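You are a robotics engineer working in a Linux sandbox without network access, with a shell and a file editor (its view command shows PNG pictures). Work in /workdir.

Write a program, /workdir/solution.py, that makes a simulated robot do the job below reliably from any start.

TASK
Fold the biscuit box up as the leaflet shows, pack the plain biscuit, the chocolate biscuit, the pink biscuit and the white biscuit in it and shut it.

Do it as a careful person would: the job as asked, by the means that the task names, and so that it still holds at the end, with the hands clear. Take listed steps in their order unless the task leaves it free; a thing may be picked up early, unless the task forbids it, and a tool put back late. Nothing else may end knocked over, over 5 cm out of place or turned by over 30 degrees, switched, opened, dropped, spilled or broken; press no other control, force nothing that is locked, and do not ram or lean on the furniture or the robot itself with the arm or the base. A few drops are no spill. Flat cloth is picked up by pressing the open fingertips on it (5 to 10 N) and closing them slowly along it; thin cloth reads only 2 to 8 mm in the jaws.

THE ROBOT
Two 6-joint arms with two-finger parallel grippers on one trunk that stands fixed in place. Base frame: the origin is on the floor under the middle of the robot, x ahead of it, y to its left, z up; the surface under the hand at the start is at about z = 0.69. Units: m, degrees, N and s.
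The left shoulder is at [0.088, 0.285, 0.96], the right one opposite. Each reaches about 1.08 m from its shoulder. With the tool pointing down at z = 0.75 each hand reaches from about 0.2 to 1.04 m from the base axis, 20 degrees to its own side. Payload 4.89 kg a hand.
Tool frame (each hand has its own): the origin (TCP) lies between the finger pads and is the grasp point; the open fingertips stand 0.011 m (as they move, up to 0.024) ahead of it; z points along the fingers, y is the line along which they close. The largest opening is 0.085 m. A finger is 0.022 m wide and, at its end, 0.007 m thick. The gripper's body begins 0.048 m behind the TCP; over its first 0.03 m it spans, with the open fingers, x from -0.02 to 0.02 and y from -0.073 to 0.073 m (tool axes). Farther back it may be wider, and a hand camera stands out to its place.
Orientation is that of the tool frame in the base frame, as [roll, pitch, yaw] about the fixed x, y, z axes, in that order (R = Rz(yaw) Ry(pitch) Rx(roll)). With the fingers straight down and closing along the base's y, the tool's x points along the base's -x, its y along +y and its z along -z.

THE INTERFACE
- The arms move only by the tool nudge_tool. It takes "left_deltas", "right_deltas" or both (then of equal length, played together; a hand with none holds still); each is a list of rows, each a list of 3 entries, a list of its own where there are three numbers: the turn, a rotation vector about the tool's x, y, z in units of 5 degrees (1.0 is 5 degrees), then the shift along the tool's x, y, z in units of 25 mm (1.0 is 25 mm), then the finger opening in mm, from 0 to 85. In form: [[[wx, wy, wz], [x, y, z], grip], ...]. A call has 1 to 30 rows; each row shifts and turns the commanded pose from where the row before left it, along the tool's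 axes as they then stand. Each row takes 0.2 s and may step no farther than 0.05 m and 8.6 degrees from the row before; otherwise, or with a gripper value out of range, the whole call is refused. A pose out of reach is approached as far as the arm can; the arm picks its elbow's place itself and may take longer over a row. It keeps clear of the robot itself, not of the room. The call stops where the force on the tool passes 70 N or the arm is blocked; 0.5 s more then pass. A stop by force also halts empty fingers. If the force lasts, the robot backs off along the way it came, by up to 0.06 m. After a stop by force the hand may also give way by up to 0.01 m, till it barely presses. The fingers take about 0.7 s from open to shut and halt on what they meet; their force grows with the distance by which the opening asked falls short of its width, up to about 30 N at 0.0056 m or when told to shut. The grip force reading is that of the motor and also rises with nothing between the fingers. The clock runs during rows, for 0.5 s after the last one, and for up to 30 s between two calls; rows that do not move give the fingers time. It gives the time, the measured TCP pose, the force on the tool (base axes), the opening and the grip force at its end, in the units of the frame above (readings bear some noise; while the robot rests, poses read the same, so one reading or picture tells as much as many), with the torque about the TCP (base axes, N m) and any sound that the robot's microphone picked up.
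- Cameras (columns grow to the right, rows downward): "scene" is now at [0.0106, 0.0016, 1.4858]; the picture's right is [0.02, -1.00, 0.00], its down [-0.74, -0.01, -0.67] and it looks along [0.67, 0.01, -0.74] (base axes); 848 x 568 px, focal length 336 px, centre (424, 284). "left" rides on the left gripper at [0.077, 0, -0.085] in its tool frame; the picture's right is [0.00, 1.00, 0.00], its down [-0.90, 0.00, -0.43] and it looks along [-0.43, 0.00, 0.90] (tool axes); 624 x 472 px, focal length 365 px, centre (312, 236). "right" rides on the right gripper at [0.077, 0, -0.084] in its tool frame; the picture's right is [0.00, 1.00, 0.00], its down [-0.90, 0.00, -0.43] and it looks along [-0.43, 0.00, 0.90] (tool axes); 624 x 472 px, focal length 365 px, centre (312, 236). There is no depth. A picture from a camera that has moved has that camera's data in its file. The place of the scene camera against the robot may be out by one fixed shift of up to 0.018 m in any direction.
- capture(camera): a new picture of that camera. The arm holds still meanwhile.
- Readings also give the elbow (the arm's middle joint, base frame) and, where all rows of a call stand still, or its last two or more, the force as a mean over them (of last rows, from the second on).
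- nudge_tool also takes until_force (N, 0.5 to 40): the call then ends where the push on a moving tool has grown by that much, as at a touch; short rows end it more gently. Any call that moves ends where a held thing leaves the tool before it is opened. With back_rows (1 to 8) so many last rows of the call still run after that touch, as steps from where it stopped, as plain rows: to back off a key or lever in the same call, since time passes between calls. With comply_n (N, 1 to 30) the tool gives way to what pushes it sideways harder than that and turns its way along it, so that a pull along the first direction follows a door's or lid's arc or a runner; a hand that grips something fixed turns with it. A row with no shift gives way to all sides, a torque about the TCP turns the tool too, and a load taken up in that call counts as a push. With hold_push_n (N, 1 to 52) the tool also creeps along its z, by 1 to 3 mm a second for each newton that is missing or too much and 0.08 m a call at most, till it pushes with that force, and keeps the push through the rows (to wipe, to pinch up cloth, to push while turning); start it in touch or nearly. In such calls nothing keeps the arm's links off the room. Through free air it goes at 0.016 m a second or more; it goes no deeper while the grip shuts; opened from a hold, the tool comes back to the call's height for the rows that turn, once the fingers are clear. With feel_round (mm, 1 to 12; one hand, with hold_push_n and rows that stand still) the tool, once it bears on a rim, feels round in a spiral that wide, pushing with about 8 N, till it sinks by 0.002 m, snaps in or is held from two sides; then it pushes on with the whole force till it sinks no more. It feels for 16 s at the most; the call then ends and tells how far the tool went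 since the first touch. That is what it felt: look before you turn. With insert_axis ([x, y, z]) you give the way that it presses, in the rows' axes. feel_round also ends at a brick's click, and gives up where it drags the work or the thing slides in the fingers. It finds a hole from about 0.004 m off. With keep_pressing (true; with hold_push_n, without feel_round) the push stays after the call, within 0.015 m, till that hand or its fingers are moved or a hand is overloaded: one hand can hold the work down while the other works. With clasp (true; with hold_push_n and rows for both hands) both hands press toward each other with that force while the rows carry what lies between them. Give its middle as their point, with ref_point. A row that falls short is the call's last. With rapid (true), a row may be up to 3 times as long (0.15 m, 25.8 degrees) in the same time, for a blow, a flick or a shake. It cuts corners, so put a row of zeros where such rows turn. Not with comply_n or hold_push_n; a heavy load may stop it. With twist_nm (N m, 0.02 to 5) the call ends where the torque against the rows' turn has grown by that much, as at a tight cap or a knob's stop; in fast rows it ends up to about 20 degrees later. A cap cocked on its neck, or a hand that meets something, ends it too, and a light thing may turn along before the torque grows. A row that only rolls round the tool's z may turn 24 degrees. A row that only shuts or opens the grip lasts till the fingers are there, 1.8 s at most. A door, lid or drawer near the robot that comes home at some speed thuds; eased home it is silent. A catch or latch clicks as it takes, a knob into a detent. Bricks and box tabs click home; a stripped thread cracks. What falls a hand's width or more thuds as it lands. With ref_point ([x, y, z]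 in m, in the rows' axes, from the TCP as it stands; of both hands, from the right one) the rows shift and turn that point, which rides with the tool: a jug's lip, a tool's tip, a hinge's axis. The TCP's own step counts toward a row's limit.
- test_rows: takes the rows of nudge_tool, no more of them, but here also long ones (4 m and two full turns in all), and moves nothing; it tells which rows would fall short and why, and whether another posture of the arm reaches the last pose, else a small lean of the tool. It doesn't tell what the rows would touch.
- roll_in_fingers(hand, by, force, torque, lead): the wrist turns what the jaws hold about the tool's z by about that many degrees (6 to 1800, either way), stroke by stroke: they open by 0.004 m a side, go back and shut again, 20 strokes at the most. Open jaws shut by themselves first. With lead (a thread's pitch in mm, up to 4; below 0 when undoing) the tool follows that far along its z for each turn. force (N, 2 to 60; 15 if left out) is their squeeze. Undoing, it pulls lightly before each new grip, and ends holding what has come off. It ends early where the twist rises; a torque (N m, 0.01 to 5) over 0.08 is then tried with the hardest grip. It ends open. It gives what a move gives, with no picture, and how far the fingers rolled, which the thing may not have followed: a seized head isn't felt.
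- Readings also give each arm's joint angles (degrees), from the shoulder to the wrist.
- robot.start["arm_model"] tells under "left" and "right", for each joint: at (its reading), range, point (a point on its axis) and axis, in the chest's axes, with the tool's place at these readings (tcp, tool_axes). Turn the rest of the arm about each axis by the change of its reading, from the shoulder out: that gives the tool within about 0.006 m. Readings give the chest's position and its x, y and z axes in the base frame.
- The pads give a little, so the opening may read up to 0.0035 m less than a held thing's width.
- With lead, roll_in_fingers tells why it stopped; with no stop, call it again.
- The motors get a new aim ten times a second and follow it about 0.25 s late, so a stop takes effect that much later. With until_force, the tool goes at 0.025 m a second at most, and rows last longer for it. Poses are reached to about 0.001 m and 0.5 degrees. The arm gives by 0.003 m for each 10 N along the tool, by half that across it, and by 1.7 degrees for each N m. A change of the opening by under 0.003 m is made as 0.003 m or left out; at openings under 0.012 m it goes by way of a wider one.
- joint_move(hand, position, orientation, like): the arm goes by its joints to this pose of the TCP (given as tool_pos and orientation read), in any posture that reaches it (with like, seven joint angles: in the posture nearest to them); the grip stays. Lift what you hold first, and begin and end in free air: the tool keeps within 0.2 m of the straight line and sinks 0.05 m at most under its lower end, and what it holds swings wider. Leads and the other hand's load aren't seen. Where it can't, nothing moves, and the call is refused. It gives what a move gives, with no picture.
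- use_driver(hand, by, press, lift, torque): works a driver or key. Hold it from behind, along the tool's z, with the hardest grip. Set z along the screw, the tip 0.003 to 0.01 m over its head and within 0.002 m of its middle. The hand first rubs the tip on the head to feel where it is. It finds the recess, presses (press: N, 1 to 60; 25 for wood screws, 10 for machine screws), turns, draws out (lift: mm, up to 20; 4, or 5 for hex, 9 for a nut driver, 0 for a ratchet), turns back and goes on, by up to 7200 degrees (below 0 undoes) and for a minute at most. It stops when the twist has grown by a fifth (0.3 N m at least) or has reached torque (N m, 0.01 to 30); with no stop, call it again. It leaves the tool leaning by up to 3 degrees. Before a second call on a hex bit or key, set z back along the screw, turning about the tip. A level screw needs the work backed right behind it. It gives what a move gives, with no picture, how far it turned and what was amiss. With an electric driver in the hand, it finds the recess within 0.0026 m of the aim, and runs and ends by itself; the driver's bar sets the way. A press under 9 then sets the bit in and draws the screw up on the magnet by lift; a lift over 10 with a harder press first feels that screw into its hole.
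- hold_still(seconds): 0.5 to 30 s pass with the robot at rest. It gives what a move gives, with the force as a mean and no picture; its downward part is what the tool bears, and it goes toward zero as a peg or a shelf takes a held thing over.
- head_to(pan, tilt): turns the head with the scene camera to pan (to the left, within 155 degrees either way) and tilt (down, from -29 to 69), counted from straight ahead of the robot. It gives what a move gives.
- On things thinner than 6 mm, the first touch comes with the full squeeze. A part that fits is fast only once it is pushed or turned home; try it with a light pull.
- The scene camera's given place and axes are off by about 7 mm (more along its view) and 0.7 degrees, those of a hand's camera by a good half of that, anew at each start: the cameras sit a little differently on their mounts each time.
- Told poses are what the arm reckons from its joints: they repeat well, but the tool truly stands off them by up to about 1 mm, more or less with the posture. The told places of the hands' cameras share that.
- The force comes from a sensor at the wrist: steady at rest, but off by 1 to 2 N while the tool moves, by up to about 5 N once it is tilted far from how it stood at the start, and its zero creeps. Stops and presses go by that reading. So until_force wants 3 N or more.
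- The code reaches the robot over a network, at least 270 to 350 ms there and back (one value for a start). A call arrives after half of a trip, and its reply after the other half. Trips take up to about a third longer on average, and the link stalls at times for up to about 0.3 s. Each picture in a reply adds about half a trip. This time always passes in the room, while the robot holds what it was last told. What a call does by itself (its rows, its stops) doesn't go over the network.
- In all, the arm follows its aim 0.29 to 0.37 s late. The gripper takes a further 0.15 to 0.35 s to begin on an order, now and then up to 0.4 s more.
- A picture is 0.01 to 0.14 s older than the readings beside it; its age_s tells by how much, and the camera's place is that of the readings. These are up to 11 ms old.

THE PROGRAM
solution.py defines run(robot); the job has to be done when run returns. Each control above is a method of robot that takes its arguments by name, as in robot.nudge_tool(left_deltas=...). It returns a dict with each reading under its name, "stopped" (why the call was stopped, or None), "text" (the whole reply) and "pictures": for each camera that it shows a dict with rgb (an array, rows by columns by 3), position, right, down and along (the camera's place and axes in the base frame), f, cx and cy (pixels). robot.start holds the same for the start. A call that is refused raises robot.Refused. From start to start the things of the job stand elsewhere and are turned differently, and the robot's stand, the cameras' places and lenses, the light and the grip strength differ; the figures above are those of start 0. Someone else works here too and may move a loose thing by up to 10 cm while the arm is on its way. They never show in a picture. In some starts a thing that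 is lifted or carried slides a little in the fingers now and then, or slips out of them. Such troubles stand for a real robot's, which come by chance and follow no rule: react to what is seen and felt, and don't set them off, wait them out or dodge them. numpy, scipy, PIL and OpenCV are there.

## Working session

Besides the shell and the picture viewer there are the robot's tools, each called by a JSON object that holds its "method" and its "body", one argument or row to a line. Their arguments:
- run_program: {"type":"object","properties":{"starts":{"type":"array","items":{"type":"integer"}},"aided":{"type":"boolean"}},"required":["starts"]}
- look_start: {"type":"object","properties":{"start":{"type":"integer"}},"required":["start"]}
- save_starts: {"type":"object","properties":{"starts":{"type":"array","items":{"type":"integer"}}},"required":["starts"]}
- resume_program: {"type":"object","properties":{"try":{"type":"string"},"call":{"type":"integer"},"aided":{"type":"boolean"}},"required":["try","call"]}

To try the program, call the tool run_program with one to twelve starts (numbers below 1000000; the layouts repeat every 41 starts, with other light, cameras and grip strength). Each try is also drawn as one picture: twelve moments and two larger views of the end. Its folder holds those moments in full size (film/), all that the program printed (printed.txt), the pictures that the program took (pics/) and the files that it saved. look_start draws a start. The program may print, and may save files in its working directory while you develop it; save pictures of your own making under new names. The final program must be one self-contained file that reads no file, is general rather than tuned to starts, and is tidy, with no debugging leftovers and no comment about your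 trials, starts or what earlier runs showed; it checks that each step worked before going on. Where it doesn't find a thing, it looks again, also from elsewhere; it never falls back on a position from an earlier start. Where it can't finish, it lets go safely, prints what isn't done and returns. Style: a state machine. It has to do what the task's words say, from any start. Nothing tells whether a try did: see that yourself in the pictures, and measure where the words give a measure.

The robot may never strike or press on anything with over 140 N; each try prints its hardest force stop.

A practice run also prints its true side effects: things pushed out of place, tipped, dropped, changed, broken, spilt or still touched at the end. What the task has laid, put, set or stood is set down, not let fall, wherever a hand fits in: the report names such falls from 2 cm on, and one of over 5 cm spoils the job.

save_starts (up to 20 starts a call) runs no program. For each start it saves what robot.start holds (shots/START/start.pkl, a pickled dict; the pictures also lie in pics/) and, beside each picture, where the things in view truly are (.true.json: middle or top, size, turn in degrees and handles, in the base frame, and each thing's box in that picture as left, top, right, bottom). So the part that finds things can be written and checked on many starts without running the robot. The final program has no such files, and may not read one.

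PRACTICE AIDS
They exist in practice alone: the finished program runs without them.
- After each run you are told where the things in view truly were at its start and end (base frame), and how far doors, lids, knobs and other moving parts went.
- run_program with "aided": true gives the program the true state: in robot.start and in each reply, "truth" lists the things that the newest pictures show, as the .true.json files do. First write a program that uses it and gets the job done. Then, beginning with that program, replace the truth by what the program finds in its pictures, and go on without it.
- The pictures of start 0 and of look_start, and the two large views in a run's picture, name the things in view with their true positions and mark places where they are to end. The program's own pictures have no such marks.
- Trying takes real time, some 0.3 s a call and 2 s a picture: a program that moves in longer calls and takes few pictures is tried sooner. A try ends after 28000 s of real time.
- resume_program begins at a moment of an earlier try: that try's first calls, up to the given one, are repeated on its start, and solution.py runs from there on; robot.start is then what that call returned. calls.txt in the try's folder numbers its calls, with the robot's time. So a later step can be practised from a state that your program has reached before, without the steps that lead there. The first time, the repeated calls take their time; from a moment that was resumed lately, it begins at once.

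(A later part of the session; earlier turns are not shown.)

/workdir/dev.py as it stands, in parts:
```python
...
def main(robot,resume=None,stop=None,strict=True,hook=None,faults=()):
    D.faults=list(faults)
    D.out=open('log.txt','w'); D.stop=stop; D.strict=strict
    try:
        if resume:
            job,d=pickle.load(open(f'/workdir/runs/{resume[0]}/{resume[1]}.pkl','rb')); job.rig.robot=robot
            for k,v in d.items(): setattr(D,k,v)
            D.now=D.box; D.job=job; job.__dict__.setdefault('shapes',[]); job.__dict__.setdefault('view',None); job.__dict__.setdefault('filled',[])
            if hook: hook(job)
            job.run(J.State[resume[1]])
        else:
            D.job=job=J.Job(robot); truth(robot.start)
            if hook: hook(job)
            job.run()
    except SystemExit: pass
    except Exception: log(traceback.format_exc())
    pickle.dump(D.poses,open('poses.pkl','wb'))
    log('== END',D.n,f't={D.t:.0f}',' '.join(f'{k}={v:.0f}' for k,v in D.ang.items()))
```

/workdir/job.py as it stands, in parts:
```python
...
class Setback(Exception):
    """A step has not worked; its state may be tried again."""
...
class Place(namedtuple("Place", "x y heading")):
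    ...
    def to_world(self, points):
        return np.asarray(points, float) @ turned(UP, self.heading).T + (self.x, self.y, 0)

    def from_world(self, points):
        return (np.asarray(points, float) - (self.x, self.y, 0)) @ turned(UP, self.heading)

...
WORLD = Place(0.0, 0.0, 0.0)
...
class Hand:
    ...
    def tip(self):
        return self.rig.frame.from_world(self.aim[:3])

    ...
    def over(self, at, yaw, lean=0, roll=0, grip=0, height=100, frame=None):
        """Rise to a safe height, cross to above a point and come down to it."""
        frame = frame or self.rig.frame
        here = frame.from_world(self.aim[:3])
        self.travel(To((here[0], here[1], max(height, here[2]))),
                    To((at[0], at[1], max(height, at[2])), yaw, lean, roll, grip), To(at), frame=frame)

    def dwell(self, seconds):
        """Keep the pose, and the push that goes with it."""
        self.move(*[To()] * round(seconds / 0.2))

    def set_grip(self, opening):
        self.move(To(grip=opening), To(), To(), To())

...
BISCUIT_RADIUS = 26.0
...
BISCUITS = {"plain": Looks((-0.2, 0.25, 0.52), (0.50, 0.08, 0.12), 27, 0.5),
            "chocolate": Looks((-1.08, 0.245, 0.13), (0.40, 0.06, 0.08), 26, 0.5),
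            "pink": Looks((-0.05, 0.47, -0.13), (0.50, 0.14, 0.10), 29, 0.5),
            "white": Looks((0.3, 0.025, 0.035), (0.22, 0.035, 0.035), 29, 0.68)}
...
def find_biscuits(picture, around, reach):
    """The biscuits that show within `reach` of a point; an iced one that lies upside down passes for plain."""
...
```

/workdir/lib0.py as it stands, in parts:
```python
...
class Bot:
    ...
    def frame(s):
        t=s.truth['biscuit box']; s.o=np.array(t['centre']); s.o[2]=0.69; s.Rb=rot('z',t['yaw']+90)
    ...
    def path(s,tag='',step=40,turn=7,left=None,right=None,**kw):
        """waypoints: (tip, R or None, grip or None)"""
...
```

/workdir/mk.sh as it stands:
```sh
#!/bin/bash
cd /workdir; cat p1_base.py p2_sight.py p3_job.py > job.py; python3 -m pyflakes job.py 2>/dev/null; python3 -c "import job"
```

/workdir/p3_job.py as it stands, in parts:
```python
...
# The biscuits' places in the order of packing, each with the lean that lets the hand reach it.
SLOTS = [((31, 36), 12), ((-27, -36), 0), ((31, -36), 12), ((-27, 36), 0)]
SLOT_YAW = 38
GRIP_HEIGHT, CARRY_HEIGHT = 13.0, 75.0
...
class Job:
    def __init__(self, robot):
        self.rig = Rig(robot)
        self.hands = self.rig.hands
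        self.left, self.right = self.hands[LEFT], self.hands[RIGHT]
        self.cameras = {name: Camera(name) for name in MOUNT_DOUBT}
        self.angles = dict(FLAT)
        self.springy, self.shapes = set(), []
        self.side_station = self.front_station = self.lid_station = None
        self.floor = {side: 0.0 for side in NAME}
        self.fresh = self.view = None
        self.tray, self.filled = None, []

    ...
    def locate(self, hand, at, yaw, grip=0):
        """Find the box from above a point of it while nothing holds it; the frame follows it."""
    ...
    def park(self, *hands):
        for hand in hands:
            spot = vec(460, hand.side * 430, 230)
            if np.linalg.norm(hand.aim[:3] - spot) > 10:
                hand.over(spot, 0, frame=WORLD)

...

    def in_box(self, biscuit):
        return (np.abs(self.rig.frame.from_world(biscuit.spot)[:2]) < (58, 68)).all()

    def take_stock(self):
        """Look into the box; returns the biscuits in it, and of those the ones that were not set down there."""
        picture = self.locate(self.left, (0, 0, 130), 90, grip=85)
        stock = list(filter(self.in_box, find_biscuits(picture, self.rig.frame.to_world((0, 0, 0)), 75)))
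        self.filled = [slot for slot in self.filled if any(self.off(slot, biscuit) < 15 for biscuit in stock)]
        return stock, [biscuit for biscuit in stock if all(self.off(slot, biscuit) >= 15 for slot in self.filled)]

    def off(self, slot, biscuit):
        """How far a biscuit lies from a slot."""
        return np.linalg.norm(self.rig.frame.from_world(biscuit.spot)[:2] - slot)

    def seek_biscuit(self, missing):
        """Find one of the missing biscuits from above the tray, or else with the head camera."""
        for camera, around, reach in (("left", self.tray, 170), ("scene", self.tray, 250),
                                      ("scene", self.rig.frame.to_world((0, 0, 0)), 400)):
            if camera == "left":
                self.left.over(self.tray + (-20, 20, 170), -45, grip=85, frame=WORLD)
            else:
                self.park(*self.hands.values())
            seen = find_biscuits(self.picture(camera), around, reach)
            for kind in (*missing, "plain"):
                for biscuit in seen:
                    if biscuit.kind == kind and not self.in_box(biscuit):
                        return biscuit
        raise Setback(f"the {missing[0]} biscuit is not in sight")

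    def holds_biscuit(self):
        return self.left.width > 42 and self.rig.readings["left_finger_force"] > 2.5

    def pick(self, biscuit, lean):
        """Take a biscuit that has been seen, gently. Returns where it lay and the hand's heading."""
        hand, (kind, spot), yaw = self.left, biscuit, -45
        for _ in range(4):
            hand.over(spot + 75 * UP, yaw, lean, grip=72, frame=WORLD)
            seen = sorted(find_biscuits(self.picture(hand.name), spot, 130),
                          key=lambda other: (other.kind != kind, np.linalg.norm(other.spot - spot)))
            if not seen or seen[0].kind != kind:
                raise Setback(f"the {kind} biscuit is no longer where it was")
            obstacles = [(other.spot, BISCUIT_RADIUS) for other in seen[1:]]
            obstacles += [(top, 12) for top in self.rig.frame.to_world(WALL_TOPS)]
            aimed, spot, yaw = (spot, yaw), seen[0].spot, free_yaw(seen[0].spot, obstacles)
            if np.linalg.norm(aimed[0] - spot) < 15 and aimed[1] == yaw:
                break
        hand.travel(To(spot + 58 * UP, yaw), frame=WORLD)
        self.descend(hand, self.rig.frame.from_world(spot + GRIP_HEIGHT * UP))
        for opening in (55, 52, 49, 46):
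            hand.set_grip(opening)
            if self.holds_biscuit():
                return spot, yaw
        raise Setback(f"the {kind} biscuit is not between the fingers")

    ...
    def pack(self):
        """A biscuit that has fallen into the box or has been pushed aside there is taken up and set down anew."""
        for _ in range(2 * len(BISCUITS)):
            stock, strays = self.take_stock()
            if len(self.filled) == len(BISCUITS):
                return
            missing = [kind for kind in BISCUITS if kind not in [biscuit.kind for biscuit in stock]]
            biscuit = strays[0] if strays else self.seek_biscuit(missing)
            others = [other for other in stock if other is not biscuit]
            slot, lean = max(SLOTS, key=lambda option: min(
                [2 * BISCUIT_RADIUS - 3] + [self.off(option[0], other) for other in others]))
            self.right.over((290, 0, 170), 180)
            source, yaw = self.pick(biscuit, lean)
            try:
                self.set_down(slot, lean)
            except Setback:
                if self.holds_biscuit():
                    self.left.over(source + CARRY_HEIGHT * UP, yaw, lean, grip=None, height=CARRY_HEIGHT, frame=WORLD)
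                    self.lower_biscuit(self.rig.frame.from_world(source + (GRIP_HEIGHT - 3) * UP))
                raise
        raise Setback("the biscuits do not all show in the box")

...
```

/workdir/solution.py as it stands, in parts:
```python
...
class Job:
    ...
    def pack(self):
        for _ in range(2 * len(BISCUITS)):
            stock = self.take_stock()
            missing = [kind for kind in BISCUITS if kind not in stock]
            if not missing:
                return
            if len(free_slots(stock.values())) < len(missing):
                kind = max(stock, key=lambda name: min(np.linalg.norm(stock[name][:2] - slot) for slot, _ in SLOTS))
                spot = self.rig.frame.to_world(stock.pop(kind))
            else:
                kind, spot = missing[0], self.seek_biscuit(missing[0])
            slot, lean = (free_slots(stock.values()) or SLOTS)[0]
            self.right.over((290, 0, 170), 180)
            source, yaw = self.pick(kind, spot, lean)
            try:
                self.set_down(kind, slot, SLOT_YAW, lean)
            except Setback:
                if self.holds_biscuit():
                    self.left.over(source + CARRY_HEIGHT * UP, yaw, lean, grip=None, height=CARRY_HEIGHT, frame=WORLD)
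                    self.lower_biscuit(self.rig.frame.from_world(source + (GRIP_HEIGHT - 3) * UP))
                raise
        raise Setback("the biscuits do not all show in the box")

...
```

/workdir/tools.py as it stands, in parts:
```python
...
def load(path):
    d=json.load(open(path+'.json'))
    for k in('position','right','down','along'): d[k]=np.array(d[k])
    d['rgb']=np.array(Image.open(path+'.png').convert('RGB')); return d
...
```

View /workdir/w/tmp.png

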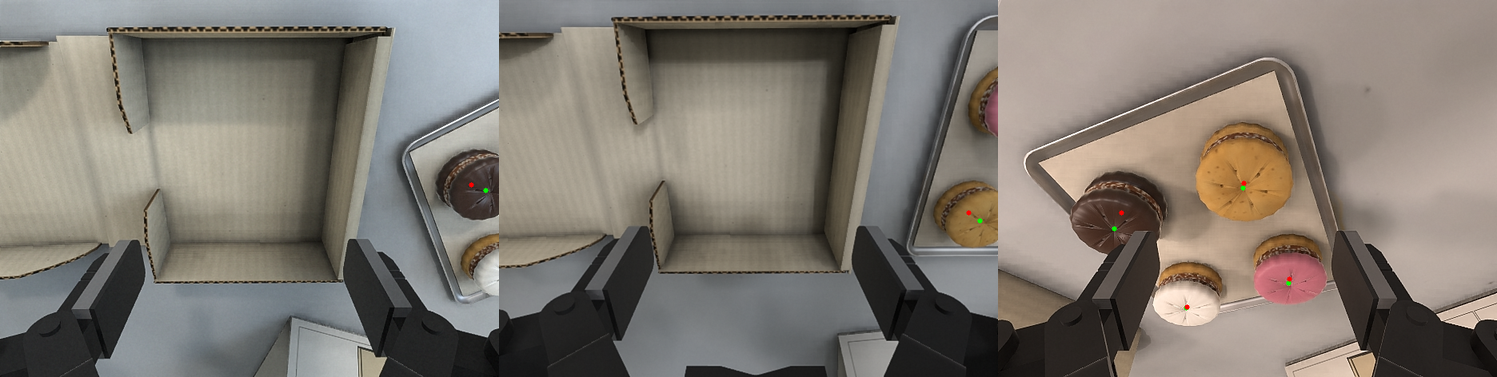

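```bash
cd /workdir && python3 - <<'EOF'
s=open('p3_job.py').read()
old=s[s.index('    def in_box(self, biscuit):'):s.index('    def seek_biscuit(')]
new='''    def in_box(self, biscuit):
        return (np.abs(self.rig.frame.from_world(biscuit.spot)[:2]) < (58, 68)).all()

    def gap(self, slots, biscuits):
        """The least distance between the middle of one of these slots and that of one of these biscuits."""
        return min((np.linalg.norm(self.rig.frame.from_world(biscuit.spot)[:2] - slot)
                    for slot in slots for biscuit in biscuits), default=np.inf)

    def take_stock(self):
        """Look into the box; returns the biscuits in it, and strikes off the slots that have lost theirs."""
        picture = self.locate(self.left, (0, 0, 130), 90, grip=85)
        stock = list(filter(self.in_box, find_biscuits(picture, self.rig.frame.to_world((0, 0, 0)), 75)))
        self.filled = [slot for slot in self.filled if self.gap([slot], stock) < SLOT_SLACK]
        return stock

'''
s=s.replace(old,new)
old=s[s.index('            stock, strays = self.take_stock()'):s.index('            self.right.over((290, 0, 170), 180)\n            source')]
new='''            stock = self.take_stock()
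            if len(self.filled) == len(BISCUITS):
                return
            strays = [biscuit for biscuit in stock if self.gap(self.filled, [biscuit]) >= SLOT_SLACK]
            missing = [kind for kind in BISCUITS if all(biscuit.kind != kind for biscuit in stock)]
            biscuit = strays[0] if strays else self.seek_biscuit(missing)
            others = [other for other in stock if other is not biscuit]
            slot = max(SLOTS, key=lambda slot: min(self.gap([slot], others), 2 * BISCUIT_RADIUS - 3))
            lean = SLOTS[slot]
'''
s=s.replace(old,new)
s=s.replace("SLOTS = [((31, 36), 12), ((-27, -36), 0), ((31, -36), 12), ((-27, 36), 0)]\nSLOT_YAW = 38","SLOTS = {(31, 36): 12, (-27, -36): 0, (31, -36): 12, (-27, 36): 0}\nSLOT_YAW, SLOT_SLACK = 38, 15")
s=s.replace('''    def holds_biscuit(self):
        return self.left.width > 42 and self.rig.readings["left_finger_force"] > 2.5''','''    def holds_biscuit(self, squeeze=1.2):
        return self.left.width > 42 and self.rig.readings["left_finger_force"] > squeeze''')
s=s.replace('''            if self.holds_biscuit():
                return spot, yaw''','''            if self.holds_biscuit(squeeze=2.5):
                return spot, yaw''')
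open('p3_job.py','w').write(s)
EOF
cat > w/exp_drop.py <<'EOF'
import os, numpy as np, job as J, dev
sd0=J.Job.set_down
# start: (number of the biscuit, where in the box frame or 'slot'/'source'/'half', tip height)
CASES={227:(1,'slot',75),229:(3,'slot',45),232:(2,'half',75),186:(2,(-81,0),75),188:(3,(5,0),75),234:(0,'source',75),236:(0,(-30,10),75),238:(3,(10,-5),75),215:(9,None,0),240:(1,(-58,0),75)}
count=[0]
def set_down(self,slot,lean):
    k,at,z=CASES[START[0]]
    count[0]+=1
    if count[0]-1==k:
        here=self.left.tip[:2]
        at={'slot':slot,'source':here,'half':here*0.6+np.array(slot)*0.4}[at] if isinstance(at,str) else at
        self.left.over((*at,z),J.SLOT_YAW,lean,grip=None,height=J.CARRY_HEIGHT)
        dev.log('   DROP'); self.left.set_grip(70); self.left.dwell(1); self.left.set_grip(49)
    sd0(self,slot,lean)
START=[None]
def install(robot):
    t=[x for x in robot.start.get('truth',[]) if x['name']=='biscuit box'][0]['centre']
    import json,glob
    best=None
    for st in CASES:
        G=glob.glob(f'/workdir/shots/{st%41}/pics/*scene.true.json')
        T=json.load(open(G[0])); T=T if isinstance(T,list) else T['things']
        c=[x for x in T if x['name']=='biscuit box'][0]['centre']; d=np.linalg.norm(np.subtract(c,t))
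        if best is None or d<best[0]: best=(d,st)
    START[0]=best[1]; J.Job.set_down=set_down
EOF
./mk.sh; awk 'length>120' job.py; python3 -c "
import os
S=[227,229,232,186,188,234,236,238,215,240]
print([s%41 for s in S],[os.path.isdir(f'/workdir/shots/{s%41}') for s in S])"; cat runs/062_start185/solution.py; sed -n '/def in_box/,/def shut/p' p3_job.py
```

```text
[22, 24, 27, 22, 24, 29, 31, 33, 10, 35] [True, True, True, True, True, True, True, True, True, True]
import sys; sys.path.insert(0,'/workdir'); sys.path.insert(0,'/workdir/w')
import dev, exp_drop
def run(robot):
    exp_drop.install(robot); dev.main(robot,strict=False)
    def in_box(self, biscuit):
        return (np.abs(self.rig.frame.from_world(biscuit.spot)[:2]) < (58, 68)).all()

    def gap(self, slots, biscuits):
        """The least distance between the middle of one of these slots and that of one of these biscuits."""
        return min((np.linalg.norm(self.rig.frame.from_world(biscuit.spot)[:2] - slot)
                    for slot in slots for biscuit in biscuits), default=np.inf)

    def take_stock(self):
        """Look into the box; returns the biscuits in it, and strikes off the slots that have lost theirs."""
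        picture = self.locate(self.left, (0, 0, 130), 90, grip=85)
        stock = list(filter(self.in_box, find_biscuits(picture, self.rig.frame.to_world((0, 0, 0)), 75)))
        self.filled = [slot for slot in self.filled if self.gap([slot], stock) < SLOT_SLACK]
        return stock

    def seek_biscuit(self, missing):
        """Find one of the missing biscuits from above the tray, or else with the head camera."""
        for camera, around, reach in (("left", self.tray, 170), ("scene", self.tray, 250),
                                      ("scene", self.rig.frame.to_world((0, 0, 0)), 400)):
            if camera == "left":
                self.left.over(self.tray + (-20, 20, 170), -45, grip=85, frame=WORLD)
            else:
                self.park(*self.hands.values())
            seen = find_biscuits(self.picture(camera), around, reach)
            for kind in (*missing, "plain"):
                for biscuit in seen:
                    if biscuit.kind == kind and not self.in_box(biscuit):
                        return biscuit
        raise Setback(f"the {missing[0]} biscuit is not in sight")

    def holds_biscuit(self, squeeze=1.2):
        return self.left.width > 42 and self.rig.readings["left_finger_force"] > squeeze

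    def pick(self, biscuit, lean):
        """Take a biscuit that has been seen, gently. Returns where it lay and the hand's heading."""
        hand, (kind, spot), yaw = self.left, biscuit, -45
        for _ in range(4):
            hand.over(spot + 75 * UP, yaw, lean, grip=72, frame=WORLD)
            seen = sorted(find_biscuits(self.picture(hand.name), spot, 130),
                          key=lambda other: (other.kind != kind, np.linalg.norm(other.spot - spot)))
            if not seen or seen[0].kind != kind:
                raise Setback(f"the {kind} biscuit is no longer where it was")
            obstacles = [(other.spot, BISCUIT_RADIUS) for other in seen[1:]]
            obstacles += [(top, 12) for top in self.rig.frame.to_world(WALL_TOPS)]
            aimed, spot, yaw = (spot, yaw), seen[0].spot, free_yaw(seen[0].spot, obstacles)
            if np.linalg.norm(aimed[0] - spot) < 15 and aimed[1] == yaw:
                break
        hand.travel(To(spot + 58 * UP, yaw), frame=WORLD)
        self.descend(hand, self.rig.frame.from_world(spot + GRIP_HEIGHT * UP))
        for opening in (55, 52, 49, 46):
            hand.set_grip(opening)
            if self.holds_biscuit(squeeze=2.5):
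                return spot, yaw
        raise Setback(f"the {kind} biscuit is not between the fingers")

    def set_down(self, slot, lean):
        """Carry the biscuit just over the walls to its slot, and let go of it once it stands."""
        for _ in range(3):
            self.left.over((*slot, CARRY_HEIGHT), SLOT_YAW, lean, grip=None, height=CARRY_HEIGHT)
            if self.stays_put(self.right):
                break
        self.lower_biscuit((*slot, GRIP_HEIGHT - 3))
        self.filled.append(slot)

    def lower_biscuit(self, to):
        if self.holds_biscuit():
            self.left.move(To(to), step=5, until_force=3)
        if not self.holds_biscuit():
            raise Setback("the biscuit has slipped out of the fingers")
        if self.left.true_tip[2] > GRIP_HEIGHT + 14:
            raise Setback("the biscuit has met something above its place")
        self.left.set_grip(59)
        self.left.let_go(distance=75)

    def pack(self):
        """A biscuit that has fallen into the box or has been pushed aside there is taken up and set down anew."""
        for _ in range(2 * len(BISCUITS)):
            stock = self.take_stock()
            if len(self.filled) == len(BISCUITS):
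                return
            strays = [biscuit for biscuit in stock if self.gap(self.filled, [biscuit]) >= SLOT_SLACK]
            missing = [kind for kind in BISCUITS if all(biscuit.kind != kind for biscuit in stock)]
            biscuit = strays[0] if strays else self.seek_biscuit(missing)
            others = [other for other in stock if other is not biscuit]
            slot = max(SLOTS, key=lambda slot: min(self.gap([slot], others), 2 * BISCUIT_RADIUS - 3))
            lean = SLOTS[slot]
            self.right.over((290, 0, 170), 180)
            source, yaw = self.pick(biscuit, lean)
            try:
                self.set_down(slot, lean)
            except Setback:
                if self.holds_biscuit():
                    self.left.over(source + CARRY_HEIGHT * UP, yaw, lean, grip=None, height=CARRY_HEIGHT, frame=WORLD)
                    self.lower_biscuit(self.rig.frame.from_world(source + (GRIP_HEIGHT - 3) * UP))
                raise
        raise Setback("the biscuits do not all show in the box")

    def shut(self):
```

```bash
cd /workdir && python3 - <<'EOF'
s=open('p3_job.py').read()
old=s[s.index('    def seek_biscuit('):s.index('    def holds_biscuit(')]
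new='''    def seek_biscuit(self, missing):
        """Find the next biscuit from above the tray, or else with the head camera; it may lie plain side up."""
        wanted, seen = [*missing[:1], "plain", *missing], []
        for camera, around, reach in (("left", self.tray, 170), ("scene", self.tray, 250),
                                      ("scene", self.rig.frame.to_world((0, 0, 0)), 400)):
            if camera == "left":
                self.left.over(self.tray + (-20, 20, 170), -45, grip=85, frame=WORLD)
            else:
                self.park(*self.hands.values())
            seen += [biscuit for biscuit in find_biscuits(self.picture(camera), around, reach)
                     if biscuit.kind in wanted and not self.in_box(biscuit)]
            if any(biscuit.kind == wanted[0] for biscuit in seen):
                break
        if not seen:
            raise Setback(f"the {wanted[0]} biscuit is not in sight")
        return min(seen, key=lambda biscuit: wanted.index(biscuit.kind))

'''
s=s.replace(old,new)
s=s.replace("self.tray, self.filled = None, []","self.tray, self.filled = None, set()")
s=s.replace("self.filled = [slot for slot in self.filled if self.gap([slot], stock) < SLOT_SLACK]","self.filled = {slot for slot in self.filled if self.gap([slot], stock) < SLOT_SLACK}")
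s=s.replace("self.filled.append(slot)","self.filled.add(slot)")
open('p3_job.py','w').write(s)
EOF
sed -i "s/setdefault('filled',\[\])/setdefault('filled',set())/" dev.py
sed -i 's/CASES={227:/CASES={228:/; s/,229:(3/,230:(3/' w/exp_drop.py
./mk.sh; awk 'length>120' job.py; cp runs/062_start185/solution.py solution.py
```

```text
(no output)
```

{"method": "run_program", "body": {
  "starts": [228,230,232,186,188,234,236,238,215,240],
  "aided": true
}}

```text
start 228: the program ran to its end; ended at 1170 s after 467 calls; force stops 0; side effects: alfajor was dropped, not set down; chocolate biscuit was let fall 5 cm into its place; picture: runs/064_start228/film.png
truly, at the start (base frame, m): biscuit box middle [0.661, -0.223, 0.691], turned -90.0 degrees; plain biscuit middle [0.633, 0.012, 0.708], turned -65.0 degrees; biscuit box inside top [0.663, -0.223, 0.693], turned -90.0 degrees; chocolate biscuit middle [0.71, 0.05, 0.708], turned -15.0 degrees; pink biscuit middle [0.595, 0.097, 0.708], turned 35.0 degrees; white biscuit middle [0.671, 0.135, 0.708], turned 85.0 degrees; biscuit box right front ear middle [0.559, -0.336, 0.691], turned to -0.0 degrees (shut 90.0, open 0.0); biscuit box wall top middle [0.53, -0.224, 0.691], turned to -0.0 degrees (shut 90.0, open 0.0); biscuit box front wall middle [0.559, -0.223, 0.691], turned to -0.0 degrees (shut 90.0, open 0.0); biscuit box inner wall middle [0.502, -0.224, 0.691], turned to -0.0 degrees (shut 90.0, open 0.0); biscuit tray middle [0.653, 0.073, 0.694], turned 25.0 degrees; biscuit box right side middle [0.662, -0.335, 0.691], turned to -0.0 degrees (shut 90.0, open 0.0); biscuit box left front ear middle [0.558, -0.111, 0.691], turned to -0.0 degrees (shut 90.0, open 0.0); biscuit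 box right back ear middle [0.764, -0.334, 0.691], turned to 0.0 degrees (shut 90.0, open 0.0); biscuit box left side middle [0.661, -0.111, 0.691], turned to -0.0 degrees (shut 90.0, open 0.0); biscuit box back wall middle [0.764, -0.222, 0.691], turned to -0.0 degrees (shut 90.0, open 0.0)
truly, at the end (base frame, m): biscuit box middle [0.625, -0.19, 0.691], turned 180.0 degrees; plain biscuit middle [0.664, -0.225, 0.707], turned -73.0 degrees; biscuit box inside top [0.625, -0.192, 0.693], turned 180.0 degrees; chocolate biscuit middle [0.592, -0.166, 0.707], turned -32.0 degrees; pink biscuit middle [0.593, -0.224, 0.707], turned 28.0 degrees; white biscuit middle [0.663, -0.166, 0.707], turned 78.0 degrees; biscuit box right back ear middle [0.566, -0.264, 0.717], turned to 89.4 degrees (shut 90.0, open 0.0); biscuit box back wall middle [0.624, -0.268, 0.717], turned to 87.5 degrees (shut 90.0, open 0.0); biscuit box right lid wing middle [0.544, -0.194, 0.724], turned to 92.9 degrees (shut 90.0, open 0.0); biscuit box right side middle [0.538, -0.19, 0.717], turned to 89.2 degrees (shut 90.0, open 0.0); biscuit box lid middle [0.625, -0.197, 0.743], turned to 91.8 degrees (shut 90.0, open 0.0); biscuit box left back ear middle [0.682, -0.264, 0.717], turned to 89.4 degrees (shut 90.0, open 0.0); biscuit box right front ear middle [0.567, -0.117, 0.717], turned to 89.6 degrees (shut 90.0, open 0.0); biscuit box left lid wing middle [0.706, -0.194, 0.724], turned to 92.4 degrees (shut 90.0, open 0.0); biscuit box wall top middle [0.625, -0.117, 0.743], turned to 88.6 degrees (shut 90.0, open 0.0); biscuit box lid flap middle [0.625, -0.125, 0.723], turned to 87.8 degrees (shut 90.0, open 0.0)
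truly, parts that move: biscuit box right front ear turns from 90 (shut) to 0 (open) degrees: -0 at the start, -5.2 to 150 on the way, 89.6 at the end; biscuit box wall top turns from 90 (shut) to 0 (open) degrees: -0 at the start, -0 to 98 on the way, 88.6 at the end; biscuit box front wall turns from 90 (shut) to 0 (open) degrees: -0 at the start, -0 to 90.5 on the way, 89.4 at the end; biscuit box inner wall turns from 90 (shut) to 0 (open) degrees: -0 at the start, -0 to 108.4 on the way, 90.5 at the end; biscuit box right side turns from 90 (shut) to 0 (open) degrees: -0 at the start, -0 to 137.1 on the way, 89.2 at the end; biscuit box left front ear turns from 90 (shut) to 0 (open) degrees: -0 at the start, -5 to 151 on the way, 89.6 at the end; biscuit box right back ear turns from 90 (shut) to 0 (open) degrees: 0 at the start, -5.1 to 148.2 on the way, 89.4 at the end; biscuit box left side turns from 90 (shut) to 0 (open) degrees: -0 at the start, -0 to 137 on the way, 89.7 at the end
Setback while packing the biscuits: the biscuit has slipped out of the fingers
The biscuits are packed and the box is shut.

start 230: the program ran to its end; ended at 1227 s after 473 calls; force stops 0; side effects: none; picture: runs/064_start230/film.png
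truly, at the start (base frame, m): biscuit box middle [0.687, -0.145, 0.691], turned -118.0 degrees; plain biscuit middle [0.707, 0.068, 0.708], turned -33.0 degrees; biscuit box inside top [0.688, -0.146, 0.693], turned -118.0 degrees; chocolate biscuit middle [0.752, 0.14, 0.708], turned 17.0 degrees; pink biscuit middle [0.63, 0.12, 0.708], turned 67.0 degrees; white biscuit middle [0.675, 0.192, 0.708], turned 117.0 degrees; biscuit box right front ear middle [0.543, -0.195, 0.691], turned to -0.0 degrees (shut 90.0, open 0.0); biscuit box right side middle [0.633, -0.244, 0.691], turned to -0.0 degrees (shut 90.0, open 0.0); biscuit box front wall middle [0.597, -0.096, 0.691], turned to -0.0 degrees (shut 90.0, open 0.0); biscuit box wall top middle [0.571, -0.083, 0.691], turned to -0.0 degrees (shut 90.0, open 0.0); biscuit box inner wall middle [0.546, -0.069, 0.691], turned to -0.0 degrees (shut 90.0, open 0.0); box leaflet middle [0.945, 0.179, 0.823], turned -91.0 degrees; biscuit tray middle [0.691, 0.13, 0.694], turned 57.0 degrees; biscuit box right back ear middle [0.723, -0.292, 0.691], turned to 0.0 degrees (shut 90.0, open 0.0); biscuit box left front ear middle [0.65, 0.002, 0.691], turned to -0.0 degrees (shut 90.0, open 0.0); biscuit box back wall middle [0.777, -0.194, 0.691], turned to -0.0 degrees (shut 90.0, open 0.0)
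truly, at the end (base frame, m): biscuit box middle [0.619, -0.128, 0.691], turned -180.0 degrees; plain biscuit middle [0.658, -0.158, 0.707], turned -9.0 degrees; biscuit box inside top [0.619, -0.13, 0.693], turned -180.0 degrees; chocolate biscuit middle [0.583, -0.101, 0.707], turned 11.0 degrees; pink biscuit middle [0.585, -0.16, 0.707], turned 64.0 degrees; white biscuit middle [0.656, -0.101, 0.707], turned 106.0 degrees; biscuit box right back ear middle [0.561, -0.202, 0.717], turned to 89.4 degrees (shut 90.0, open 0.0); biscuit box back wall middle [0.62, -0.206, 0.717], turned to 87.4 degrees (shut 90.0, open 0.0); biscuit box right lid wing middle [0.537, -0.132, 0.724], turned to 90.6 degrees (shut 90.0, open 0.0); biscuit box right side middle [0.532, -0.129, 0.717], turned to 89.2 degrees (shut 90.0, open 0.0); biscuit box left back ear middle [0.678, -0.201, 0.717], turned to 89.4 degrees (shut 90.0, open 0.0); biscuit box lid middle [0.619, -0.135, 0.744], turned to 91.6 degrees (shut 90.0, open 0.0); biscuit box left lid wing middle [0.701, -0.131, 0.724], turned to 91.9 degrees (shut 90.0, open 0.0); cooling rack middle [0.77, 0.65, 0.699], turned -92.0 degrees; biscuit box right front ear middle [0.561, -0.055, 0.717], turned to 89.6 degrees (shut 90.0, open 0.0)
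truly, parts that move: biscuit box right front ear turns from 90 (shut) to 0 (open) degrees: -0 at the start, -1.4 to 149.5 on the way, 89.6 at the end; biscuit box right side turns from 90 (shut) to 0 (open) degrees: -0 at the start, -0 to 135 on the way, 89.2 at the end; biscuit box front wall turns from 90 (shut) to 0 (open) degrees: -0 at the start, -0 to 90.6 on the way, 89.4 at the end; biscuit box wall top turns from 90 (shut) to 0 (open) degrees: -0 at the start, -0 to 96.5 on the way, 86.9 at the end; biscuit box inner wall turns from 90 (shut) to 0 (open) degrees: -0 at the start, -0 to 109.5 on the way, 92.3 at the end; biscuit box right back ear turns from 90 (shut) to 0 (open) degrees: 0 at the start, -1.4 to 150.1 on the way, 89.4 at the end; biscuit box left front ear turns from 90 (shut) to 0 (open) degrees: -0 at the start, -6.7 to 150.6 on the way, 89.6 at the end; biscuit box back wall turns from 90 (shut) to 0 (open) degrees: -0 at the start, -0.2 to 89.9 on the way, 87.4 at the end
Setback while packing the biscuits: the biscuit has slipped out of the fingers
The biscuits are packed and the box is shut.

start 232: the program ran to its end; ended at 1195 s after 469 calls; force stops 0; side effects: none; picture: runs/064_start232/film.png
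truly, at the start (base frame, m): biscuit box middle [0.652, -0.171, 0.691], turned -111.0 degrees; plain biscuit middle [0.719, 0.149, 0.708], turned 64.0 degrees; biscuit box inside top [0.653, -0.172, 0.693], turned -111.0 degrees; chocolate biscuit middle [0.642, 0.185, 0.708], turned 114.0 degrees; pink biscuit middle [0.677, 0.066, 0.708], turned 164.0 degrees; white biscuit middle [0.6, 0.102, 0.708], turned -146.0 degrees; biscuit tray middle [0.66, 0.126, 0.694], turned 154.0 degrees; biscuit box front wall middle [0.556, -0.135, 0.691], turned to -0.0 degrees (shut 90.0, open 0.0); biscuit box wall top middle [0.529, -0.125, 0.691], turned to -0.0 degrees (shut 90.0, open 0.0); box leaflet middle [0.943, 0.196, 0.823], turned -93.0 degrees; biscuit box right front ear middle [0.516, -0.24, 0.691], turned to -0.0 degrees (shut 90.0, open 0.0); biscuit box inner wall middle [0.503, -0.115, 0.691], turned to -0.0 degrees (shut 90.0, open 0.0); biscuit box right side middle [0.612, -0.276, 0.691], turned to -0.0 degrees (shut 90.0, open 0.0); biscuit box left front ear middle [0.596, -0.03, 0.691], turned to -0.0 degrees (shut 90.0, open 0.0); biscuit box left side middle [0.691, -0.066, 0.691], turned to -0.0 degrees (shut 90.0, open 0.0); biscuit box back wall middle [0.747, -0.207, 0.691], turned to -0.0 degrees (shut 90.0, open 0.0)
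truly, at the end (base frame, m): biscuit box middle [0.623, -0.14, 0.691], turned 180.0 degrees; plain biscuit middle [0.658, -0.172, 0.707], turned 57.0 degrees; biscuit box inside top [0.623, -0.142, 0.693], turned 180.0 degrees; chocolate biscuit middle [0.586, -0.113, 0.707], turned 106.0 degrees; pink biscuit middle [0.588, -0.174, 0.707], turned -180.0 degrees; white biscuit middle [0.658, -0.114, 0.707], turned -154.0 degrees; biscuit box right back ear middle [0.564, -0.213, 0.717], turned to 89.4 degrees (shut 90.0, open 0.0); biscuit box back wall middle [0.622, -0.218, 0.717], turned to 87.4 degrees (shut 90.0, open 0.0); biscuit box right lid wing middle [0.541, -0.143, 0.725], turned to 91.5 degrees (shut 90.0, open 0.0); biscuit box right side middle [0.536, -0.14, 0.717], turned to 89.2 degrees (shut 90.0, open 0.0); biscuit box lid middle [0.623, -0.148, 0.744], turned to 91.4 degrees (shut 90.0, open 0.0); biscuit box left back ear middle [0.68, -0.214, 0.717], turned to 89.4 degrees (shut 90.0, open 0.0); biscuit box left lid wing middle [0.704, -0.145, 0.725], turned to 92.1 degrees (shut 90.0, open 0.0); biscuit box right front ear middle [0.566, -0.066, 0.717], turned to 89.6 degrees (shut 90.0, open 0.0); biscuit tray middle [0.66, 0.126, 0.694], turned 154.0 degrees; biscuit box left side middle [0.709, -0.141, 0.717], turned to 89.7 degrees (shut 90.0, open 0.0)
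truly, parts that move: biscuit box front wall turns from 90 (shut) to 0 (open) degrees: -0 at the start, -0 to 90.6 on the way, 89.4 at the end; biscuit box wall top turns from 90 (shut) to 0 (open) degrees: -0 at the start, -0 to 96.8 on the way, 87.8 at the end; biscuit box right front ear turns from 90 (shut) to 0 (open) degrees: -0 at the start, -2.4 to 151 on the way, 89.6 at the end; biscuit box inner wall turns from 90 (shut) to 0 (open) degrees: -0 at the start, -0 to 108.8 on the way, 91.4 at the end; biscuit box right side turns from 90 (shut) to 0 (open) degrees: -0 at the start, -0 to 135.6 on the way, 89.2 at the end; biscuit box left front ear turns from 90 (shut) to 0 (open) degrees: -0 at the start, -6.8 to 152.8 on the way, 89.6 at the end; biscuit box left side turns from 90 (shut) to 0 (open) degrees: -0 at the start, -0 to 137.9 on the way, 89.7 at the end; biscuit box back wall turns from 90 (shut) to 0 (open) degrees: -0 at the start, -0.2 to 89.3 on the way, 87.4 at the end
Setback while packing the biscuits: the biscuit has slipped out of the fingers
The biscuits are packed and the box is shut.

start 186: the program ran to its end; ended at 1220 s after 475 calls; force stops 0; side effects: none; picture: runs/064_start186/film.png
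truly, at the start (base frame, m): biscuit box middle [0.686, -0.216, 0.691], turned -86.0 degrees; plain biscuit middle [0.666, 0.12, 0.708], turned 93.0 degrees; biscuit box inside top [0.688, -0.216, 0.693], turned -86.0 degrees; chocolate biscuit middle [0.582, 0.114, 0.708], turned 143.0 degrees; pink biscuit middle [0.671, 0.027, 0.708], turned -167.0 degrees; white biscuit middle [0.586, 0.021, 0.708], turned -117.0 degrees; biscuit box right side middle [0.694, -0.328, 0.691], turned to -0.0 degrees (shut 90.0, open 0.0); biscuit box right front ear middle [0.592, -0.335, 0.691], turned to -0.0 degrees (shut 90.0, open 0.0); biscuit box right back ear middle [0.796, -0.321, 0.691], turned to 0.0 degrees (shut 90.0, open 0.0); biscuit box front wall middle [0.584, -0.223, 0.691], turned to -0.0 degrees (shut 90.0, open 0.0); biscuit box wall top middle [0.556, -0.225, 0.691], turned to -0.0 degrees (shut 90.0, open 0.0); biscuit box inner wall middle [0.527, -0.227, 0.691], turned to -0.0 degrees (shut 90.0, open 0.0); biscuit box back wall middle [0.788, -0.209, 0.691], turned to -0.0 degrees (shut 90.0, open 0.0); biscuit box right lid wing middle [0.895, -0.303, 0.691], turned to 0.0 degrees (shut 90.0, open 0.0); biscuit tray middle [0.626, 0.071, 0.694], turned -177.0 degrees; biscuit box left side middle [0.679, -0.104, 0.691], turned to -0.0 degrees (shut 90.0, open 0.0)
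truly, at the end (base frame, m): biscuit box middle [0.626, -0.178, 0.691], turned -180.0 degrees; plain biscuit middle [0.662, -0.211, 0.707], turned 87.0 degrees; biscuit box inside top [0.626, -0.18, 0.693], turned -180.0 degrees; chocolate biscuit middle [0.588, -0.151, 0.707], turned 137.0 degrees; pink biscuit middle [0.591, -0.212, 0.707], turned 177.0 degrees; white biscuit middle [0.661, -0.151, 0.707], turned -123.0 degrees; biscuit box right back ear middle [0.568, -0.252, 0.717], turned to 89.4 degrees (shut 90.0, open 0.0); biscuit box back wall middle [0.627, -0.256, 0.717], turned to 87.4 degrees (shut 90.0, open 0.0); biscuit box right lid wing middle [0.545, -0.182, 0.725], turned to 91.4 degrees (shut 90.0, open 0.0); biscuit box right side middle [0.539, -0.179, 0.717], turned to 89.1 degrees (shut 90.0, open 0.0); biscuit box lid middle [0.626, -0.186, 0.744], turned to 91.3 degrees (shut 90.0, open 0.0); biscuit box left back ear middle [0.685, -0.252, 0.717], turned to 89.4 degrees (shut 90.0, open 0.0); biscuit box right front ear middle [0.568, -0.105, 0.717], turned to 89.6 degrees (shut 90.0, open 0.0); biscuit box left lid wing middle [0.708, -0.182, 0.725], turned to 92.1 degrees (shut 90.0, open 0.0); biscuit box wall top middle [0.626, -0.105, 0.743], turned to 86.2 degrees (shut 90.0, open 0.0); biscuit box lid flap middle [0.626, -0.113, 0.725], turned to 88.2 degrees (shut 90.0, open 0.0)
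truly, parts that move: biscuit box right side turns from 90 (shut) to 0 (open) degrees: -0 at the start, -0 to 135.1 on the way, 89.1 at the end; biscuit box right front ear turns from 90 (shut) to 0 (open) degrees: -0 at the start, -1.6 to 151.4 on the way, 89.6 at the end; biscuit box right back ear turns from 90 (shut) to 0 (open) degrees: 0 at the start, -1.6 to 151.3 on the way, 89.4 at the end; biscuit box front wall turns from 90 (shut) to 0 (open) degrees: -0 at the start, -0 to 90.6 on the way, 89.4 at the end; biscuit box wall top turns from 90 (shut) to 0 (open) degrees: -0 at the start, -0 to 93.9 on the way, 86.2 at the end; biscuit box inner wall turns from 90 (shut) to 0 (open) degrees: -0 at the start, -0 to 109.3 on the way, 93 at the end; biscuit box back wall turns from 90 (shut) to 0 (open) degrees: -0 at the start, -0.5 to 90.5 on the way, 87.4 at the end; biscuit box right lid wing turns from 90 (shut) to 0 (open) degrees: 0 at the start, 0 to 153.2 on the way, 91.4 at the end
Setback while packing the biscuits: the biscuit has slipped out of the fingers
The biscuits are packed and the box is shut.

start 188: the program ran to its end; ended at 1134 s after 451 calls; force stops 0; side effects: alfajor was dropped, not set down; white biscuit was let fall 5 cm into its place; picture: runs/064_start188/film.png
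truly, at the start (base frame, m): biscuit box middle [0.672, -0.091, 0.691], turned -108.0 degrees; plain biscuit middle [0.605, 0.212, 0.708], turned -179.0 degrees; biscuit box inside top [0.674, -0.092, 0.693], turned -108.0 degrees; chocolate biscuit middle [0.608, 0.127, 0.708], turned -129.0 degrees; pink biscuit middle [0.698, 0.212, 0.708], turned -79.0 degrees; white biscuit middle [0.701, 0.127, 0.708], turned -29.0 degrees; biscuit box right side middle [0.637, -0.198, 0.691], turned to 0.0 degrees (shut 90.0, open 0.0); biscuit box right back ear middle [0.733, -0.23, 0.691], turned to 0.0 degrees (shut 90.0, open 0.0); biscuit box right front ear middle [0.54, -0.165, 0.691], turned to -0.0 degrees (shut 90.0, open 0.0); biscuit box back wall middle [0.769, -0.124, 0.691], turned to -0.0 degrees (shut 90.0, open 0.0); biscuit box front wall middle [0.575, -0.059, 0.691], turned to -0.0 degrees (shut 90.0, open 0.0); biscuit box wall top middle [0.548, -0.05, 0.691], turned to -0.0 degrees (shut 90.0, open 0.0); biscuit box right lid wing middle [0.832, -0.252, 0.691], turned to 0.0 degrees (shut 90.0, open 0.0); biscuit box inner wall middle [0.521, -0.041, 0.691], turned to -0.0 degrees (shut 90.0, open 0.0); biscuit tray middle [0.652, 0.17, 0.694], turned -89.0 degrees; biscuit box lid middle [0.861, -0.154, 0.691], turned to 0.0 degrees (shut 90.0, open 0.0)
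truly, at the end (base frame, m): biscuit box middle [0.626, -0.096, 0.691], turned -179.0 degrees; plain biscuit middle [0.665, -0.128, 0.707], turned 174.0 degrees; biscuit box inside top [0.626, -0.097, 0.693], turned -179.0 degrees; chocolate biscuit middle [0.587, -0.068, 0.707], turned -134.0 degrees; pink biscuit middle [0.592, -0.129, 0.707], turned -85.0 degrees; white biscuit middle [0.689, -0.062, 0.718], turned -91.0 degrees; biscuit box right lid wing middle [0.548, -0.298, 0.72], turned to 91.7 degrees (shut 90.0, open 0.0); biscuit box lid flap middle [0.631, -0.377, 0.723], turned to 55.3 degrees (shut 90.0, open 0.0); biscuit box lid middle [0.63, -0.295, 0.7], turned to -0.5 degrees (shut 90.0, open 0.0); biscuit box right back ear middle [0.569, -0.171, 0.717], turned to 88.5 degrees (shut 90.0, open 0.0); biscuit box left lid wing middle [0.711, -0.295, 0.72], turned to 93.5 degrees (shut 90.0, open 0.0); biscuit box back wall middle [0.628, -0.198, 0.693], turned to 4.3 degrees (shut 90.0, open 0.0); biscuit tray middle [0.652, 0.17, 0.694], turned -89.0 degrees; biscuit box right side middle [0.539, -0.097, 0.717], turned to 89.1 degrees (shut 90.0, open 0.0); biscuit box left back ear middle [0.686, -0.168, 0.717], turned to 89.5 degrees (shut 90.0, open 0.0)
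truly, parts that move: biscuit box right side turns from 90 (shut) to 0 (open) degrees: 0 at the start, 0 to 138.4 on the way, 89.1 at the end; biscuit box right back ear turns from 90 (shut) to 0 (open) degrees: 0 at the start, -7.8 to 149.1 on the way, 88.5 at the end; biscuit box right front ear turns from 90 (shut) to 0 (open) degrees: -0 at the start, -7.9 to 149.4 on the way, 89.6 at the end; biscuit box back wall turns from 90 (shut) to 0 (open) degrees: -0 at the start, -0.1 to 90.2 on the way, 4.3 at the end; biscuit box front wall turns from 90 (shut) to 0 (open) degrees: -0 at the start, -0 to 90.5 on the way, 89.4 at the end; biscuit box wall top turns from 90 (shut) to 0 (open) degrees: -0 at the start, -0 to 97.9 on the way, 87.7 at the end; biscuit box right lid wing turns from 90 (shut) to 0 (open) degrees: 0 at the start, 0 to 153.5 on the way, 91.7 at the end; biscuit box inner wall turns from 90 (shut) to 0 (open) degrees: -0 at the start, -0 to 108.5 on the way, 91.4 at the end
Setback while packing the biscuits: the biscuit has slipped out of the fingers
Setback while packing the biscuits: the white biscuit is not in sight
Setback while packing the biscuits: the white biscuit is not in sight
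Setback while packing the biscuits: the white biscuit is not in sight
Setback while packing the biscuits: the white biscuit is not in sight
Not done: packing the biscuits; shutting the lid

start 234: the program ran to its end; ended at 1206 s after 477 calls; force stops 0; side effects: none; picture: runs/064_start234/film.png
truly, at the start (base frame, m): biscuit box middle [0.569, -0.159, 0.691], turned -99.0 degrees; plain biscuit middle [0.612, 0.069, 0.708], turned -55.0 degrees; biscuit box inside top [0.571, -0.159, 0.693], turned -99.0 degrees; chocolate biscuit middle [0.681, 0.119, 0.708], turned -5.0 degrees; pink biscuit middle [0.56, 0.146, 0.708], turned 45.0 degrees; white biscuit middle [0.628, 0.196, 0.708], turned 95.0 degrees; biscuit box right back ear middle [0.652, -0.286, 0.691], turned to 0.0 degrees (shut 90.0, open 0.0); biscuit box right lid wing middle [0.753, -0.292, 0.691], turned to 0.0 degrees (shut 90.0, open 0.0); biscuit box lid middle [0.766, -0.191, 0.691], turned to 0.0 degrees (shut 90.0, open 0.0); biscuit box back wall middle [0.67, -0.175, 0.691], turned to -0.0 degrees (shut 90.0, open 0.0); biscuit box right side middle [0.551, -0.27, 0.691], turned to -0.0 degrees (shut 90.0, open 0.0); biscuit box lid flap middle [0.857, -0.206, 0.691], turned to 0.0 degrees (shut 90.0, open 0.0); biscuit tray middle [0.62, 0.132, 0.694], turned 35.0 degrees; box leaflet middle [0.868, 0.204, 0.823], turned -91.0 degrees; biscuit box left lid wing middle [0.785, -0.092, 0.691], turned to 0.0 degrees (shut 90.0, open 0.0); biscuit box right front ear middle [0.45, -0.253, 0.691], turned to -0.0 degrees (shut 90.0, open 0.0)
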